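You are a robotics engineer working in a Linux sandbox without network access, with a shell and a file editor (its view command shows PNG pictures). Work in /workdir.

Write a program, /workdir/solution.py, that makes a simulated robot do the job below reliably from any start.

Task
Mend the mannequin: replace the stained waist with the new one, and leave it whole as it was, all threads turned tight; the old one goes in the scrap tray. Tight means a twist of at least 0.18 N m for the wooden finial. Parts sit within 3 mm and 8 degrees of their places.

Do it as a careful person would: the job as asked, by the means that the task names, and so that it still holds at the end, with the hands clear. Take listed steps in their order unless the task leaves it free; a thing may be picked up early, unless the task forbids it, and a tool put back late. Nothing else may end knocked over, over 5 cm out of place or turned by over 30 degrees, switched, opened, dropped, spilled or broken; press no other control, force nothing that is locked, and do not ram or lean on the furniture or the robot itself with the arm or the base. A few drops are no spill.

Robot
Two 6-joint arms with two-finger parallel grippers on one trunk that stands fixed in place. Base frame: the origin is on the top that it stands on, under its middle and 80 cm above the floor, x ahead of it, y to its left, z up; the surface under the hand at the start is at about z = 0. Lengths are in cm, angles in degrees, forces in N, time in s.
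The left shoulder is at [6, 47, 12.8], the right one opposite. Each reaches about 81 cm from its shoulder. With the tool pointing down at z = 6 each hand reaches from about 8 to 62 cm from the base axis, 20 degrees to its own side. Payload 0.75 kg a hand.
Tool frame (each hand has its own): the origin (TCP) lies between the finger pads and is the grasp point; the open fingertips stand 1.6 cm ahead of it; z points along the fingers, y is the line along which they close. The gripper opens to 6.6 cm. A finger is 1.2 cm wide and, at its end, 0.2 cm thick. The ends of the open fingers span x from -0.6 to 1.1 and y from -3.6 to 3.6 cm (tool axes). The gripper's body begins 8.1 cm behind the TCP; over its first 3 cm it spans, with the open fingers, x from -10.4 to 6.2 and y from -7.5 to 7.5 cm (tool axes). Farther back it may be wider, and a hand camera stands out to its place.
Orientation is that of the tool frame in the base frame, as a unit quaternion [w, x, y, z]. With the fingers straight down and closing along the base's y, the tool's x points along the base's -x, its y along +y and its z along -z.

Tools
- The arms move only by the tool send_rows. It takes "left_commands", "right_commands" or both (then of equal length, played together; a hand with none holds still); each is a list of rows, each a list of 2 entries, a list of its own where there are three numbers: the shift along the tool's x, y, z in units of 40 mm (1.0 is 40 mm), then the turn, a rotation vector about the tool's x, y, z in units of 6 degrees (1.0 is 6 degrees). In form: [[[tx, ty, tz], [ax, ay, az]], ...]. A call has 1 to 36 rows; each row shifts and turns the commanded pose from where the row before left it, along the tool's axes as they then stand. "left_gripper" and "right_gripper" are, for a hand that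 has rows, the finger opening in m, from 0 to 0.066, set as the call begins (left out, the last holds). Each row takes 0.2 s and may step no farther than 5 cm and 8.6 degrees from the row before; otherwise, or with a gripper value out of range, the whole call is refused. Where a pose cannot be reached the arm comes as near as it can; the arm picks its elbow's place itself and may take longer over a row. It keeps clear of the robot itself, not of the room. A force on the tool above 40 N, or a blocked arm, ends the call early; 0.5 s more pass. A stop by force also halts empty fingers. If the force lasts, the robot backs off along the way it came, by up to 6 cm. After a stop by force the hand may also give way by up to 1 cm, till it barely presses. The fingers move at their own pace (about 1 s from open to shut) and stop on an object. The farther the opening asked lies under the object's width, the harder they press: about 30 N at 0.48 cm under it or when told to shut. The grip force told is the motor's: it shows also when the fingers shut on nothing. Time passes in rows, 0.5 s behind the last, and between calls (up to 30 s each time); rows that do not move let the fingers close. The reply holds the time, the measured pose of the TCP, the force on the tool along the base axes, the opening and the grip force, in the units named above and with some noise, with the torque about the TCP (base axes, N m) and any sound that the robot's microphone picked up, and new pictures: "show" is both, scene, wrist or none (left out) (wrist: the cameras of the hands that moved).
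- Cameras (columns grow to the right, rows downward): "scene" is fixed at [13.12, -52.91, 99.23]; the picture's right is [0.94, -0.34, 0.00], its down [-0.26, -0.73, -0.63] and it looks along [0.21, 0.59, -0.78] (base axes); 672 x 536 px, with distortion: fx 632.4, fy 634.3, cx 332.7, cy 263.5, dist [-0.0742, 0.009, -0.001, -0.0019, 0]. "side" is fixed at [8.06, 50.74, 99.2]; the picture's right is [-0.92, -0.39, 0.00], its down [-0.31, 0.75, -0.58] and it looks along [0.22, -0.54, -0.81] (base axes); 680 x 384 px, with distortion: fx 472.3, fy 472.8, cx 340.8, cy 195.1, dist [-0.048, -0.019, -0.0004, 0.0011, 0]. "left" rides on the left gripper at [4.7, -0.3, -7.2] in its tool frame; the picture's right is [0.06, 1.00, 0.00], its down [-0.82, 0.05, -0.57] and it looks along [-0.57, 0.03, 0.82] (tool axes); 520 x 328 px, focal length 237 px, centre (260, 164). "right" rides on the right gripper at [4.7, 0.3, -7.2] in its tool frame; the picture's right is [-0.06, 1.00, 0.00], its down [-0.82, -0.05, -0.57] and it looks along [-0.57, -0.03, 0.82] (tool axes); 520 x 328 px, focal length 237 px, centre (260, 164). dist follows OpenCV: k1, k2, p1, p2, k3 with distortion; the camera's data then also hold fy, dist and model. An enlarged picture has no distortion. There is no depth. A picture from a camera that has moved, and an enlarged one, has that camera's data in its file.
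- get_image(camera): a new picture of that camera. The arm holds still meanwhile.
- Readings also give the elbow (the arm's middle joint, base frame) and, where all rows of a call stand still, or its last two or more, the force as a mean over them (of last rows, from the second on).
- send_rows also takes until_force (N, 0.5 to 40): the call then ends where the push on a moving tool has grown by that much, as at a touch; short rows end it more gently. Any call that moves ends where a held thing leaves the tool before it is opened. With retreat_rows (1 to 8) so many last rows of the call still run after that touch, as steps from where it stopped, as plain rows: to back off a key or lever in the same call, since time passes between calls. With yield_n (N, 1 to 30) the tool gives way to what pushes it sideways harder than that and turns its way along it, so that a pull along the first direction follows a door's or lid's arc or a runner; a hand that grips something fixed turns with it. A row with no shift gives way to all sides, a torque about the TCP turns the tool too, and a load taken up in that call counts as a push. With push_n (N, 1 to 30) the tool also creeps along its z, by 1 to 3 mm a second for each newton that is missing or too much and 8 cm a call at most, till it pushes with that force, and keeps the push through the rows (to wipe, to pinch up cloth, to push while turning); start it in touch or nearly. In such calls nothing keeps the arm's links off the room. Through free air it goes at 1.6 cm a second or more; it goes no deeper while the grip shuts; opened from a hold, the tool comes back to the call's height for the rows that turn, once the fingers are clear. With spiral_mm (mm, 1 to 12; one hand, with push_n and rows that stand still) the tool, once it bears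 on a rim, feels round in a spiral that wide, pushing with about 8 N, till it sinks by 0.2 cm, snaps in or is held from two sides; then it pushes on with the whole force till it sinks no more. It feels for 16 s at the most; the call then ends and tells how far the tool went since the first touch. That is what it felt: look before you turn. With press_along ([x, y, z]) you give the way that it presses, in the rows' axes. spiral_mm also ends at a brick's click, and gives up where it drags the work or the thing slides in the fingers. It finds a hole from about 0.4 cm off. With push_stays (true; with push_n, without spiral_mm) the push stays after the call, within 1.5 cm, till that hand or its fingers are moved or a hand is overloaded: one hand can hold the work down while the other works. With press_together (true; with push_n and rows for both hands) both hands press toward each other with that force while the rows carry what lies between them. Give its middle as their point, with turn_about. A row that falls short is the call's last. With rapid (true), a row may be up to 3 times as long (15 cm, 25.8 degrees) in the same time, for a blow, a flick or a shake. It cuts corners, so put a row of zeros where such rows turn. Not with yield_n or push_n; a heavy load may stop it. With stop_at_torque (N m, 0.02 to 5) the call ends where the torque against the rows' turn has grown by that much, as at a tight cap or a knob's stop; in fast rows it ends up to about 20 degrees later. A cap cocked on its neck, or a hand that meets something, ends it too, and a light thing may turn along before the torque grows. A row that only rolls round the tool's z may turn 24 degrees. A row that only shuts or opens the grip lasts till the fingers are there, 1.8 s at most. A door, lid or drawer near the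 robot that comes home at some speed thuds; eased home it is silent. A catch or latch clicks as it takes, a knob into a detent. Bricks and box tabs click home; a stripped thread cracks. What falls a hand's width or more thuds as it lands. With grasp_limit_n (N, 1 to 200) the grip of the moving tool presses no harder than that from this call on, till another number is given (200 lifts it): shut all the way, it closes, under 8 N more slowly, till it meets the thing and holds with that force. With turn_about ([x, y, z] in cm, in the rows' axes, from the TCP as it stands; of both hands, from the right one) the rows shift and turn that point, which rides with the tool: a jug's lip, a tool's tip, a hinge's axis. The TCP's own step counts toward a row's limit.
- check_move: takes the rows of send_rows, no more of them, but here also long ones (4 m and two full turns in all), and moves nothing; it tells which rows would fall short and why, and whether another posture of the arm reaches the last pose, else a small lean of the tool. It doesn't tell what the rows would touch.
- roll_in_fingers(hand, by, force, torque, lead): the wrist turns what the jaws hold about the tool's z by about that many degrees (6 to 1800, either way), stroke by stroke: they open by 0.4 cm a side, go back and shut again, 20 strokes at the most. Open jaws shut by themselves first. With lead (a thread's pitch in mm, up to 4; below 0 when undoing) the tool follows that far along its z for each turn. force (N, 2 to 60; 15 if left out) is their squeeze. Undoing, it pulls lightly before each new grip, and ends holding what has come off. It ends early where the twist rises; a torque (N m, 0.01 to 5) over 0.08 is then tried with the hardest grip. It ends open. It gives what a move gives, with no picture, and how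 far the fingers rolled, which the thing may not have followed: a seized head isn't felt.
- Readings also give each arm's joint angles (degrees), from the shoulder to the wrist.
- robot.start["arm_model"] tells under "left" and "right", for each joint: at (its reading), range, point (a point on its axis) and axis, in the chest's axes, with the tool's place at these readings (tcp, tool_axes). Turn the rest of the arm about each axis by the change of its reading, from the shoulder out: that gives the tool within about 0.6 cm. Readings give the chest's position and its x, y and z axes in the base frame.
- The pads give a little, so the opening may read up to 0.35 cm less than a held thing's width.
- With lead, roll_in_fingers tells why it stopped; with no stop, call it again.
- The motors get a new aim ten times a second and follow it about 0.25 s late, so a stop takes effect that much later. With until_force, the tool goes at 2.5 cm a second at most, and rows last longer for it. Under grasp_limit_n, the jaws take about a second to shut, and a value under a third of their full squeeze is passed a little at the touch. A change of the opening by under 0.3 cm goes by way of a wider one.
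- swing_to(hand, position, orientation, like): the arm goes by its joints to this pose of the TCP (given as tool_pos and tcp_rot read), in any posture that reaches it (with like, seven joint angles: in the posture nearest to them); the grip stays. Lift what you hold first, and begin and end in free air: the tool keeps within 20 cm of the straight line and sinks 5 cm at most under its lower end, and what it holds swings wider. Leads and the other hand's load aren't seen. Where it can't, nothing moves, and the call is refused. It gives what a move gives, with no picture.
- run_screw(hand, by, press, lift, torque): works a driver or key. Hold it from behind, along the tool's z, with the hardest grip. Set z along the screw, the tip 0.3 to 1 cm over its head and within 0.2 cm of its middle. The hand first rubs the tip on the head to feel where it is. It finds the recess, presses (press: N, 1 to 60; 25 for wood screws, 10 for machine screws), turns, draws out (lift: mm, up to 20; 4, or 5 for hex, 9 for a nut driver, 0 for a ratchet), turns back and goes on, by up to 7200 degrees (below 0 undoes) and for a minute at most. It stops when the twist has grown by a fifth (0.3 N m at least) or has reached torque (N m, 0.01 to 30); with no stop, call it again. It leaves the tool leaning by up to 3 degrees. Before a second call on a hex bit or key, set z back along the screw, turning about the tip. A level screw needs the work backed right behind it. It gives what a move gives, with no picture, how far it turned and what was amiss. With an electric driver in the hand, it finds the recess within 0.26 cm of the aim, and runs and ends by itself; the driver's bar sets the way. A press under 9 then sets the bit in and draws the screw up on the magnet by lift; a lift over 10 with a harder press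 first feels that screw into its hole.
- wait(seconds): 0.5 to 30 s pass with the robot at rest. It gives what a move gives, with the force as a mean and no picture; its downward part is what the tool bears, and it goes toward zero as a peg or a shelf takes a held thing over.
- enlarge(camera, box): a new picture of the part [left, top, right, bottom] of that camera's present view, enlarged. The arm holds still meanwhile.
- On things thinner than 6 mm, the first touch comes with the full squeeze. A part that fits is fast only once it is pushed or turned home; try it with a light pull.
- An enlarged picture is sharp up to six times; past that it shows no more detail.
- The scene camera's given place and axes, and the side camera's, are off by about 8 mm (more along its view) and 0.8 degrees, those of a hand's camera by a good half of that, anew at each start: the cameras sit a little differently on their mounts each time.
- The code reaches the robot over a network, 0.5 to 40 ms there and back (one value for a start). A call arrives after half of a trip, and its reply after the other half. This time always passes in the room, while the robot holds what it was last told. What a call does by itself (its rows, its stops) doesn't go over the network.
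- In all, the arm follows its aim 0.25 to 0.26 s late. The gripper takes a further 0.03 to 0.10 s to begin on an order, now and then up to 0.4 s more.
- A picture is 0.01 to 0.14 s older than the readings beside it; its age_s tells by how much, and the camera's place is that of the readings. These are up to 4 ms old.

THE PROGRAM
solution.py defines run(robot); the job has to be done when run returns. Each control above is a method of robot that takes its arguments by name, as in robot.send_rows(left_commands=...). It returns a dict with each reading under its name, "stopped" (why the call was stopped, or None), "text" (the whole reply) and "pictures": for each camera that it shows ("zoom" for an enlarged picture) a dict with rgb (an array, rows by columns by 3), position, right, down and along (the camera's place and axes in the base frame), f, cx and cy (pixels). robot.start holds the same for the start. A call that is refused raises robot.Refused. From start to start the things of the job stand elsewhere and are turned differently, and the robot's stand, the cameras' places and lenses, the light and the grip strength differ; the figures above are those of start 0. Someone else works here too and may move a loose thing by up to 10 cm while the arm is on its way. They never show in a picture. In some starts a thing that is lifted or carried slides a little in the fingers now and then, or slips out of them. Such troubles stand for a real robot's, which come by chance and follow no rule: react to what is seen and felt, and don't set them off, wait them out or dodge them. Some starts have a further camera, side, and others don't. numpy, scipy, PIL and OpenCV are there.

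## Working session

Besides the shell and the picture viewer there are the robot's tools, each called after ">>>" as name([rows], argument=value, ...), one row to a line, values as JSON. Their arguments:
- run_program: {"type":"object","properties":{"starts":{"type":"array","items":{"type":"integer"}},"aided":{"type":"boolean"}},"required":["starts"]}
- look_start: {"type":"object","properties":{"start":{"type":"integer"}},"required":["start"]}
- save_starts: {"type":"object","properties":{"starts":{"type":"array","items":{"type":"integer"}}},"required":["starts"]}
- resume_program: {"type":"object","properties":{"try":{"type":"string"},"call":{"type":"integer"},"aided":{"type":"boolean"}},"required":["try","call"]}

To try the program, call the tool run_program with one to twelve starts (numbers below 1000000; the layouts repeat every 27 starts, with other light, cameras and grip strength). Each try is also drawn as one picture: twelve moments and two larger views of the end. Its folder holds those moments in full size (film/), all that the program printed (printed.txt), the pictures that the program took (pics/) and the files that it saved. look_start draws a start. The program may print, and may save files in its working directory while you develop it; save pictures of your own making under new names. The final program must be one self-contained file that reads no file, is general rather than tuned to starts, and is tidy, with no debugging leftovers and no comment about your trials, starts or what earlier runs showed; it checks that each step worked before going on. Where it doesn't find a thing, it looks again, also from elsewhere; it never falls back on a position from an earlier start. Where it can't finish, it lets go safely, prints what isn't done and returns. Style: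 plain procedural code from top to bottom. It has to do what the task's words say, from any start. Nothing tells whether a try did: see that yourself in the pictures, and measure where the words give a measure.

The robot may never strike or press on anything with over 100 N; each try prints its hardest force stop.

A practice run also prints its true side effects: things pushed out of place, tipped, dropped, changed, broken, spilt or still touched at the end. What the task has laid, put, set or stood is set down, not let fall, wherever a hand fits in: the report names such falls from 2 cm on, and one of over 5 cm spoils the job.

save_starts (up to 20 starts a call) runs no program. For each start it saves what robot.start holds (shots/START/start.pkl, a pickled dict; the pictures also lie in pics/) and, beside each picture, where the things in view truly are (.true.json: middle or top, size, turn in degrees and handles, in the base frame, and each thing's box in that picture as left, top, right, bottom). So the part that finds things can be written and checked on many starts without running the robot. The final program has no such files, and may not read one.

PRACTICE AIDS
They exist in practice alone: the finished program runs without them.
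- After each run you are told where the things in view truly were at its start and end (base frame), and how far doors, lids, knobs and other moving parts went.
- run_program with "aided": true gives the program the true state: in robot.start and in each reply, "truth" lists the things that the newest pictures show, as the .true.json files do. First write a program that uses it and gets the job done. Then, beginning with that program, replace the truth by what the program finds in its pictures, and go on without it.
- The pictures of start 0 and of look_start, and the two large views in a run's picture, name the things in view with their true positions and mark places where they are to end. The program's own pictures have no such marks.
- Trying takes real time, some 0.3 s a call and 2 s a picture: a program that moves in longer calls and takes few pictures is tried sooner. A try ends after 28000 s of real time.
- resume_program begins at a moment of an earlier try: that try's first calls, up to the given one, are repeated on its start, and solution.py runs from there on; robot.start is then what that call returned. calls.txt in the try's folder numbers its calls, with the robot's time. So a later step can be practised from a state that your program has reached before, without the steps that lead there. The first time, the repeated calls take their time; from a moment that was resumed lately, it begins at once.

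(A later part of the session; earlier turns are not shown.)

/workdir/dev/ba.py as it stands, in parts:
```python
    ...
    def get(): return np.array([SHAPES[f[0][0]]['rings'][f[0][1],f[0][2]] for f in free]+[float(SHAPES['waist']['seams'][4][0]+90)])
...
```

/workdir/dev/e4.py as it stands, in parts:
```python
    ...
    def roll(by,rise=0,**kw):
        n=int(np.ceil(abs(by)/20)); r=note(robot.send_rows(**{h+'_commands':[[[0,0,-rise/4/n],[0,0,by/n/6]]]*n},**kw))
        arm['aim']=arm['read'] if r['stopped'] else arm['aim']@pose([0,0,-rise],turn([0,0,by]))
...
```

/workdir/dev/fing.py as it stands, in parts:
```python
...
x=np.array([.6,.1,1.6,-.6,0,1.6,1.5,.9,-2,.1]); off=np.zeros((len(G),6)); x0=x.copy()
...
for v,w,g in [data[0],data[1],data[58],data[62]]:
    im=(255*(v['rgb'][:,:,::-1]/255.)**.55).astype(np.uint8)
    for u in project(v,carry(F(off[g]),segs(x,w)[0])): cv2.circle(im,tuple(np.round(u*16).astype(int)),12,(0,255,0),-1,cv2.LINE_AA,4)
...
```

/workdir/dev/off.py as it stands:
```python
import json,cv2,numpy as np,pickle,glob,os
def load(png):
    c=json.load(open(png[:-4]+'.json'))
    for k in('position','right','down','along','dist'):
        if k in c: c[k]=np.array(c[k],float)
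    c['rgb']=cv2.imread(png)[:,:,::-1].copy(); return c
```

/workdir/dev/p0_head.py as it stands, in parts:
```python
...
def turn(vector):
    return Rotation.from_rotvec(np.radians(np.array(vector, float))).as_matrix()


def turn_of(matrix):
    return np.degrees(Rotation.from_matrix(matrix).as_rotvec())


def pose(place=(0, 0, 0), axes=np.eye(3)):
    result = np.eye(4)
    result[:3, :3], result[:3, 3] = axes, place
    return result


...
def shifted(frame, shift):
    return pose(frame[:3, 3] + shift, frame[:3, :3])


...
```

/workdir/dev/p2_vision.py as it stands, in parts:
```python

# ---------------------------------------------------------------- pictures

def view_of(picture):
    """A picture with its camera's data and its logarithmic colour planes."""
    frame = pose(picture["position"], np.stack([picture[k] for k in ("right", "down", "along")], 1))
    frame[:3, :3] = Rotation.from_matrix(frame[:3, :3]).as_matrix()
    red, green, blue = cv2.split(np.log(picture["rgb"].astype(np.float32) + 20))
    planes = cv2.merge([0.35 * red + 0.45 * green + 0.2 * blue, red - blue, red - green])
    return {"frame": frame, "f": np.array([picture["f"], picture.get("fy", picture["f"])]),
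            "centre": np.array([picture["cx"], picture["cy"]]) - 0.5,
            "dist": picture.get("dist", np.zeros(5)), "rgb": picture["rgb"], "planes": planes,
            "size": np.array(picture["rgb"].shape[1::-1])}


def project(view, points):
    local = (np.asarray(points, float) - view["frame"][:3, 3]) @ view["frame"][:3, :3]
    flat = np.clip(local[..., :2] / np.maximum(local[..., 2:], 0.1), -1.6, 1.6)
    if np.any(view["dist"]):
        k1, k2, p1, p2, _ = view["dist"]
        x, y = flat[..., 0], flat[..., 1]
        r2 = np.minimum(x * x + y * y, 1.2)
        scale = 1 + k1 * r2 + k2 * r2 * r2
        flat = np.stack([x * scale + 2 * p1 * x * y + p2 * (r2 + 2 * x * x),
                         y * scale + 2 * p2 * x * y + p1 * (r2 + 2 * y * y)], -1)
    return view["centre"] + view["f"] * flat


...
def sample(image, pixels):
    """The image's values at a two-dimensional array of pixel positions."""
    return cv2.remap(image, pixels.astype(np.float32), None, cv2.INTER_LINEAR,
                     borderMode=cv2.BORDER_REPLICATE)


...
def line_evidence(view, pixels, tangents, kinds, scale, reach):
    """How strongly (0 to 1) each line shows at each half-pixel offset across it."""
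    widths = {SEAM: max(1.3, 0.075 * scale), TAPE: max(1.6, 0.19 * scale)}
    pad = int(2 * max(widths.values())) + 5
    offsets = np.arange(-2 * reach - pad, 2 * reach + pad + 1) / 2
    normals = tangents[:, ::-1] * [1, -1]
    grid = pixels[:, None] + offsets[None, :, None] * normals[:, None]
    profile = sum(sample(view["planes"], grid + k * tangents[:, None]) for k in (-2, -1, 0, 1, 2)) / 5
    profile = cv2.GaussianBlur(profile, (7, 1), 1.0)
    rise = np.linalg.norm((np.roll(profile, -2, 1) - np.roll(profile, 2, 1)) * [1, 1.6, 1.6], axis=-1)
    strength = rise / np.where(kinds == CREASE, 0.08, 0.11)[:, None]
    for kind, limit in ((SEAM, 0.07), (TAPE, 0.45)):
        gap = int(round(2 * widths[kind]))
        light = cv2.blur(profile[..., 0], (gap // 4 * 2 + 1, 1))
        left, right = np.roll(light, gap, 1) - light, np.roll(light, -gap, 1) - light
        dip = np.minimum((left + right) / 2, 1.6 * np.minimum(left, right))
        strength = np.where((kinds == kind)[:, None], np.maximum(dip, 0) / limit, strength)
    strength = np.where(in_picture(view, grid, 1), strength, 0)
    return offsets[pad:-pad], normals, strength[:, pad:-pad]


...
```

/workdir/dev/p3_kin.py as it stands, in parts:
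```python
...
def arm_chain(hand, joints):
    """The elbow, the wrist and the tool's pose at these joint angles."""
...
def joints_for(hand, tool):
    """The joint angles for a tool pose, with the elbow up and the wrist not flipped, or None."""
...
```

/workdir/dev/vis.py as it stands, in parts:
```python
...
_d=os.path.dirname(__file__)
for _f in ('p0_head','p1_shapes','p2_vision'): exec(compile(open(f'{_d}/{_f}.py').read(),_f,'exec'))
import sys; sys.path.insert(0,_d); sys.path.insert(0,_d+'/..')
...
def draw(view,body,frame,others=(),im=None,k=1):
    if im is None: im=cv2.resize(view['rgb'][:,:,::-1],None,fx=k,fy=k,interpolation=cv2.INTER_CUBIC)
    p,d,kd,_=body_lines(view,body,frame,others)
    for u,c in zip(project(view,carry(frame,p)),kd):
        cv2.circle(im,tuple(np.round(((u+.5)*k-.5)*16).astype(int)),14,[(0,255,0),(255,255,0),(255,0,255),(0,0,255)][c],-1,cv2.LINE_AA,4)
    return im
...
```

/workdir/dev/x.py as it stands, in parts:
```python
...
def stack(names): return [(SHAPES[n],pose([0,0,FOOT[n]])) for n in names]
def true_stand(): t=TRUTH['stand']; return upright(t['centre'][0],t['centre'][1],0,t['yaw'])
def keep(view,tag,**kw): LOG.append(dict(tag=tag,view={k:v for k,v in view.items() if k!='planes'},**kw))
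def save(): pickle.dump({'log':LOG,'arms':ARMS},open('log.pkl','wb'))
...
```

View /workdir/v/a.png

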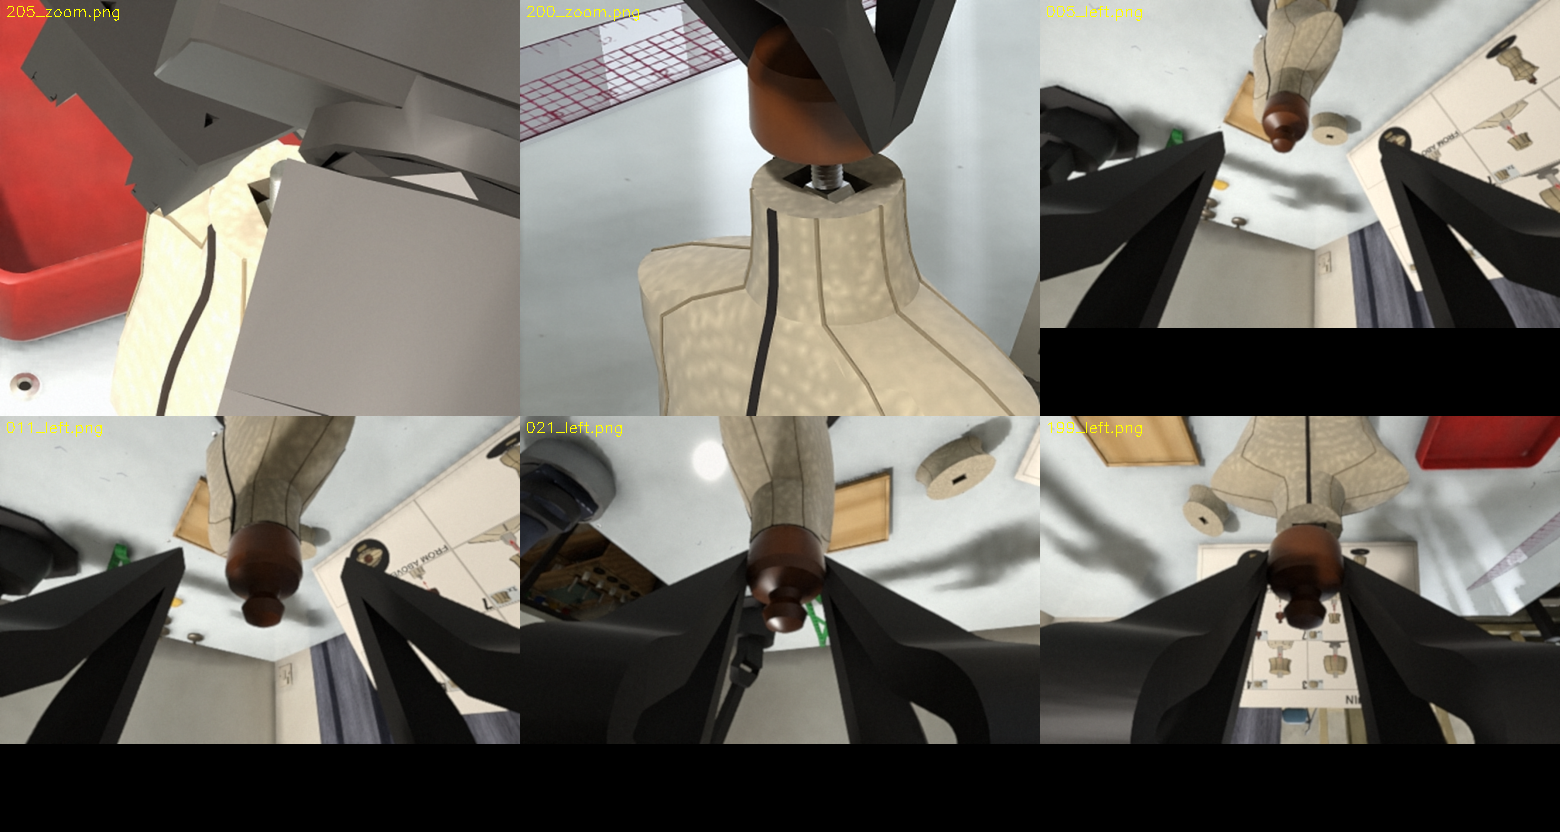

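```bash
cd /workdir; cat > dev/a5.py <<'E'
import pickle,numpy as np,sys
exec(open('dev/p0_head.py').read());exec(open('dev/p3_kin.py').read())
from scipy.optimize import least_squares
np.set_printoptions(precision=2, suppress=True, linewidth=220,floatmode='fixed',sign=' ')
for run in sys.argv[1:]:
  L=pickle.load(open(f'runs/{run}/log.pkl','rb'))['log']
  for h in('right','left'):
    E=[e for e in L if e.get('hand')==h]
    if not E: continue
    def res(x):
        o=[]
        for e in E:
            T=arm_chain(h,joints_for(h,e['read'])+x[:6])[2]; T=shifted(T,x[6:9])@pose(x[9:12],turn(x[12:15]))
            o.append(np.r_[e['true'][:3,3]-T[:3,3],turn_of(e['true'][:3,:3]@T[:3,:3].T)])
        return np.array(o)
    for name,sp in(('joints only',[3]*6+[.03]*3+[.1]*3+[.3]*3),('free',[3]*6+[.3]*3+[1]*3+[2]*3)):
        r=least_squares(lambda x:np.r_[(res(x)/([.08]*3+[.3]*3)).ravel(),x/sp],np.zeros(15))
        print(run,h,name,r.x[:6],r.x[6:9],r.x[9:12],r.x[12:],'\n    rms',np.sqrt((res(r.x)**2).mean(0)),'max',np.abs(res(r.x)).max(0))
E
python3 dev/a5.py 010_start1 010_start9
```

```text
010_start1 right joints only [-0.07 -0.53  0.74  2.06 -1.43 -0.27] [-0.05 -0.06 -0.01] [ 0.19  0.01 -0.15] [ 0.20 -0.32 -0.00] 
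    rms [ 0.08  0.07  0.09  0.28  0.41  0.23] max [ 0.20  0.22  0.18  0.69  0.84  0.48]
010_start1 right free [-0.75  0.34 -0.12  1.90 -1.34 -0.63] [-0.76 -0.20  0.22] [ 0.20 -0.01 -0.13] [ 0.04 -0.39 -0.28] 
    rms [ 0.06  0.04  0.06  0.19  0.19  0.19] max [ 0.18  0.10  0.11  0.39  0.39  0.44]
010_start1 left joints only [-0.15 -1.23  1.02 -4.11 -2.21 -4.10] [-0.01  0.00 -0.01] [ 0.14 -0.08  0.01] [-0.80 -0.32 -0.04] 
    rms [ 0.05  0.12  0.05  0.37  0.45  0.33] max [ 0.06  0.19  0.09  0.61  0.57  0.57]
010_start1 left free [ 0.74 -1.19  0.22 -4.94 -2.59 -1.90] [-0.09  0.13 -0.20] [ 0.68 -0.44  0.06] [-1.10  0.38 -0.84] 
    rms [ 0.06  0.07  0.05  0.27  0.38  0.13] max [ 0.10  0.10  0.08  0.45  0.45  0.18]
010_start9 right joints only [-1.46 -0.69  0.37  2.94  0.69 -0.77] [ 0.01  0.03  0.01] [ 0.16  0.01 -0.11] [ 0.02 -0.63 -0.01] 
    rms [ 0.02  0.05  0.05  0.41  0.14  0.14] max [ 0.07  0.15  0.12  1.34  0.30  0.24]
010_start9 right free [-1.47 -0.79  0.41  2.97  0.79 -0.53] [ 0.06  0.11 -0.08] [ 0.17  0.01 -0.15] [ 0.05 -0.68 -0.23] 
    rms [ 0.02  0.05  0.05  0.42  0.13  0.13] max [ 0.06  0.15  0.08  1.30  0.33  0.20]
010_start9 left joints only [ 0.08  0.11 -0.50  1.24  1.72 -1.54] [ 0.01  0.00 -0.00] [ 0.07  0.06 -0.01] [ 0.61 -0.30 -0.02] 
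    rms [ 0.03  0.08  0.02  0.36  0.14  0.15] max [ 0.04  0.11  0.04  0.56  0.20  0.21]
010_start9 left free [-0.30 -0.88  0.10  1.67  1.23 -1.59] [ 0.04  0.02 -0.11] [ 0.14  0.37  0.30] [ 1.15 -0.13 -0.70] 
    rms [ 0.03  0.06  0.02  0.17  0.09  0.06] max [ 0.06  0.09  0.03  0.27  0.11  0.10]
```

```bash
cd /workdir; python3 - <<'E'
s=open('dev/p2_vision.py').read()
a=s.index('def view_of'); b=s.index('def project')
s=s[:a]+'''def view_of(picture):
    """A picture with its camera's data and its logarithmic planes: light, red less blue, red less green."""
    frame = pose(picture["position"], np.stack([picture[k] for k in ("right", "down", "along")], 1))
    frame[:3, :3] = Rotation.from_matrix(frame[:3, :3]).as_matrix()
    rgb = picture["rgb"].astype(np.float32) + 20
    return {"frame": frame, "f": np.array([picture["f"], picture.get("fy", picture["f"])]),
            "centre": np.array([picture["cx"], picture["cy"]]) - 0.5, "dist": picture.get("dist", np.zeros(5)),
            "rgb": rgb, "planes": np.log(rgb) @ PLANES, "size": np.array(rgb.shape[1::-1])}


'''+s[b:]
s=s.replace('# ---------------------------------------------------------------- pictures\n','''# ---------------------------------------------------------------- pictures

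PLANES = np.float32([[0.35, 1, 1], [0.45, 0, -1], [0.2, -1, 0]])

''')
s=s.replace('''    profile = sum(sample(view["planes"], grid + k * tangents[:, None]) for k in (-2, -1, 0, 1, 2)) / 5
    profile = cv2.GaussianBlur(profile, (7, 1), 1.0)
    rise = np.linalg.norm((np.roll(profile, -2, 1) - np.roll(profile, 2, 1)) * [1, 1.6, 1.6], axis=-1)
''','''    profile = sum(sample(view["rgb"], grid + k * tangents[:, None]) for k in (-2, -1, 0, 1, 2)) / 5
    profile = cv2.GaussianBlur(profile, (7, 1), 1.0)
    rise = (np.roll(profile, -2, 1) - np.roll(profile, 2, 1)) / cv2.GaussianBlur(profile, (41, 1), 9.0)
    rise, profile = np.linalg.norm(rise @ PLANES * [1, 1.6, 1.6], axis=-1), np.log(profile) @ PLANES
''')
s=s.replace("pad = int(2 * max(widths.values())) + 5","pad = max(12, int(2 * max(widths.values())) + 5)")
open('dev/p2_vision.py','w').write(s)
s=open('dev/vis.py').read()
s=s.replace("im=cv2.resize(view['rgb'][:,:,::-1],None","im=cv2.resize((view['rgb'][:,:,::-1]-20).astype(np.uint8),None")
s=s.replace("('p0_head','p1_shapes','p2_vision')","('p0_head','p1_shapes','p2_vision','p3_kin')")
s+='''
def thaw(v):
    v=dict(v); rgb=v['rgb'].astype(np.float32)+(20 if v['rgb'].dtype==np.uint8 else 0); v['rgb']=rgb; v['planes']=np.log(rgb)@PLANES; return v
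'''
open('dev/vis.py','w').write(s)
s=open('dev/fing.py').read().replace("(v['rgb'][:,:,::-1]/255.)","((v['rgb'][:,:,::-1]-20)/255.)"); open('dev/fing.py','w').write(s)
s=open('dev/x.py').read().replace("view={k:v for k,v in view.items() if k!='planes'}","view={k:(v if k!='rgb' else (v-20).astype(np.uint8)) for k,v in view.items() if k!='planes'}"); open('dev/x.py','w').write(s)
E
PYTHONPATH=dev python3 dev/fing.py | tail -10; cd dev; python3 t2.py | tail -9
```

```text
reach 3 median 0.31 ps 37.59
reach 2 median 0.28 ps 37.59
hip [[0.0, 4.63, 3.11, 0.0], [2.28, 4.87, 3.37, 0.0], [4.31, 4.52, 3.08, 0.0], [6.0, 3.83, 2.72, 0.0]]
waist [[0.0, 3.83, 2.72, 0.0], [1.55, 3.28, 2.38, 0.0], [2.56, 3.3, 2.38, 0.0], [4.0, 3.58, 2.47, 0.0]]
bust [[0.0, 3.58, 2.47, 0.0], [2.6, 4.26, 2.83, -0.22], [3.6, 4.38, 2.8, -0.26], [5.0, 4.56, 2.47, 0.0]]
shoulder [[0.0, 4.56, 2.47, 0.0], [1.6, 5.27, 2.04, 0.0], [2.8, 1.81, 1.6, 0.0]]
neck [[0.0, 1.81, 1.6, 0.0], [0.88, 1.5, 1.48, 0.0], [2.2, 1.45, 1.45, 0.0]]
finial [[0.0, 1.46, 1.46, 0.0], [1.41, 1.45, 1.45, 0.0], [1.78, 1.3, 1.3, 0.0], [2.08, 0.56, 0.56, 0.0], [2.53, 0.55, 0.55, 0.0], [2.78, 0.75, 0.75, 0.0], [3.17, 0.61, 0.61, 0.0], [3.4, 0.08, 0.08, 0.0]]
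base [[0.0, 7.18, 7.18, 0.0], [0.82, 7.17, 7.17, 0.0], [1.8, 2.0, 2.0, 0.0]]Traceback (most recent call last):
  File "/workdir/dev/fing.py", line 1, in <module>
    from vis import *
  File "/workdir/dev/vis.py", line 3, in <module>
    for _f in ('p0_head','p1_shapes','p2_vision','p3_kin'): exec(compile(open(f'{_d}/{_f}.py').read(),_f,'exec'))
                                                            ~~~~^^^^^^^^^^^^^^^^^^^^^^^^^^^^^^^^^^^^^^^^^^^^^^^^^
  File "p0_head", line 1, in <module>
    import os
ModuleNotFoundError: No module named 'cv2'
```

```bash
cd /workdir; ls; ls dev runs; cat build.sh; cat dev/p0_head.py dev/p1_shapes.py
```

```text
build.sh
dev
mont.py
pics
runs
shots
solution.py
start0
v
dev:
a3.py
a4.py
a5.py
ba.py
col.py
e1.py
e2.py
e3.py
e4.py
e5.py
e6.py
e7.py
fing.py
off.py
p0_head.py
p1_shapes.py
p2_vision.py
p3_kin.py
p4_motion.py
t1.py
t2.py
t3.py
vis.py
x.py
xlib.py

runs:
003_start1
004_start1
005_start0
006_start1
007_start1
008_start0
009_start1
010_start1
010_start22
010_start9
011_start9
012_start0
012_start5
#!/bin/sh
cd /workdir/dev; cat p0_head.py p1_shapes.py p2_vision.py p3_kin.py p4_motion.py x.py "$@" > ../solution.py
import cv2
import numpy as np
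from scipy.spatial.transform import Rotation

UP = np.array([0.0, 0.0, 1.0])


# ---------------------------------------------------------------- poses (4 x 4, cm and degrees)

def turn(vector):
    return Rotation.from_rotvec(np.radians(np.array(vector, float))).as_matrix()


def turn_of(matrix):
    return np.degrees(Rotation.from_matrix(matrix).as_rotvec())


def pose(place=(0, 0, 0), axes=np.eye(3)):
    result = np.eye(4)
    result[:3, :3], result[:3, 3] = axes, place
    return result


def upright(x, y, z, yaw):
    return pose([x, y, z], turn([0, 0, yaw]))


def shifted(frame, shift):
    return pose(frame[:3, 3] + shift, frame[:3, :3])


def inverse(frame):
    return pose(-frame[:3, :3].T @ frame[:3, 3], frame[:3, :3].T)


def carry(frame, points):
    return np.asarray(points, float) @ frame[:3, :3].T + frame[:3, 3]


def unit(vector):
    return vector / (np.linalg.norm(vector, axis=-1, keepdims=True) + 1e-12)


def wrap(angle):
    return (angle + 180) % 360 - 180


def heading(vector):
    return np.degrees(np.arctan2(vector[1], vector[0]))


def yaw_of(frame):
    return heading(frame[:3, 0])


def tilt_of(frame):
    return np.degrees(np.arccos(np.clip(frame[2, 2], -1, 1)))


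def swing(start, end):
    """The least turn, as a rotation vector, that takes one unit vector to another."""
    axis = np.cross(start, end)
    return unit(axis) * np.degrees(np.arctan2(np.linalg.norm(axis), start @ end))


def stepped(frame, step, pivot):
    """The frame turned by step[3:] about the pivot and shifted by step[:3]."""
    axes = turn(step[3:])
    return pose(pivot + step[:3] - axes @ pivot, axes) @ frame

# ---------------------------------------------------------------- the things' shapes

EDGE, CREASE, SEAM, TAPE = range(4)
SEAMS = [(-90, TAPE)] + [(angle, SEAM) for angle in (0, 180, -127.5, -52.5, 52.5, 127.5)]
FINGERTIP = 1.6
COLOURS = {
    "cloth": [(-1.6, 1), (0.14, 0.37), (0.03, 0.17)],
    "stained": [(-2.0, 1), (0.24, 0.65), (0.05, 0.26)],
    "wood": [(-2.2, 0.3), (0.4, 1.1), (0.26, 0.66)],
    "red": [(-2.0, 0.3), (0.55, 2), (0.66, 2)],
    "black": [(-4, -0.85), (-0.2, 0.3), (-0.15, 0.2)],
}


def rectangle(half_x, half_y, z, normal):
    corners = [(half_x, half_y, z), (-half_x, half_y, z), (-half_x, -half_y, z), (half_x, -half_y, z)]
    return [(corners[i], corners[i - 1], normal, normal) for i in range(4)]


def section(rings, colour="cloth"):
    """A section from its rings: height, half length, half depth, offset toward the back."""
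    rings = np.array(rings, float)
    bore = rectangle(0.75, 0.55, 0, -UP) + rectangle(0.75, 0.55, rings[-1, 0], UP)
    return {"rings": rings, "seams": SEAMS, "edges": bore, "colour": colour}


def turned(profile, colour):
    return {"rings": np.array([(z, radius, radius, 0) for z, radius in profile], float), "colour": colour}


def fingers(opening):
    """The outline of the fingertips in the tool's frame."""
    edges = []
    for side in (1, -1):
        corners = np.array([(1.18, 1.22, -0.6), (0.76, 0.03, 1.74), (-0.22, -0.01, 1.64), (-1.49, 0.35, -1.8)])
        corners[:, 1] = side * (corners[:, 1] + opening / 2)
        edges += [(corners[i], corners[i + 1], UP, -UP) for i in range(3)]
    return {"edges": edges}


WAIST = [(0, 3.81, 2.71, 0), (1.47, 3.31, 2.38, 0), (2.51, 3.25, 2.32, 0), (4, 3.57, 2.46, 0)]
SHAPES = {
    "base": turned([(0, 7.18), (0.82, 7.17), (1.8, 2)], "black"),
    "hip": section([(0, 4.63, 3.11, 0), (2.17, 4.87, 3.37, 0), (4.19, 4.56, 3.1, 0), (6, 3.81, 2.71, 0)]),
    "stained": section(WAIST, "stained"),
    "waist": section(WAIST),
    "bust": section([(0, 3.57, 2.46, 0), (2.42, 4.22, 2.79, -0.2), (3.52, 4.37, 2.82, -0.26), (5, 4.55, 2.47, 0)]),
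    "shoulder": section([(0, 4.55, 2.47, 0), (1.6, 5.27, 2.04, 0), (2.8, 1.81, 1.6, 0)]),
    "neck": section([(0, 1.81, 1.6, 0), (0.92, 1.49, 1.48, 0), (2.2, 1.45, 1.45, 0)]),
    "finial": turned([(0, 1.46), (1.42, 1.44), (1.78, 1.3), (2.08, 0.56), (2.51, 0.52), (2.78, 0.75),
                      (3.17, 0.61), (3.4, 0.12)], "wood"),
}
FOOT = {"base": 0, "hip": 4.8, "stained": 10.8, "waist": 10.8, "bust": 14.8, "shoulder": 19.8, "neck": 22.6,
        "finial": 24.8}
```

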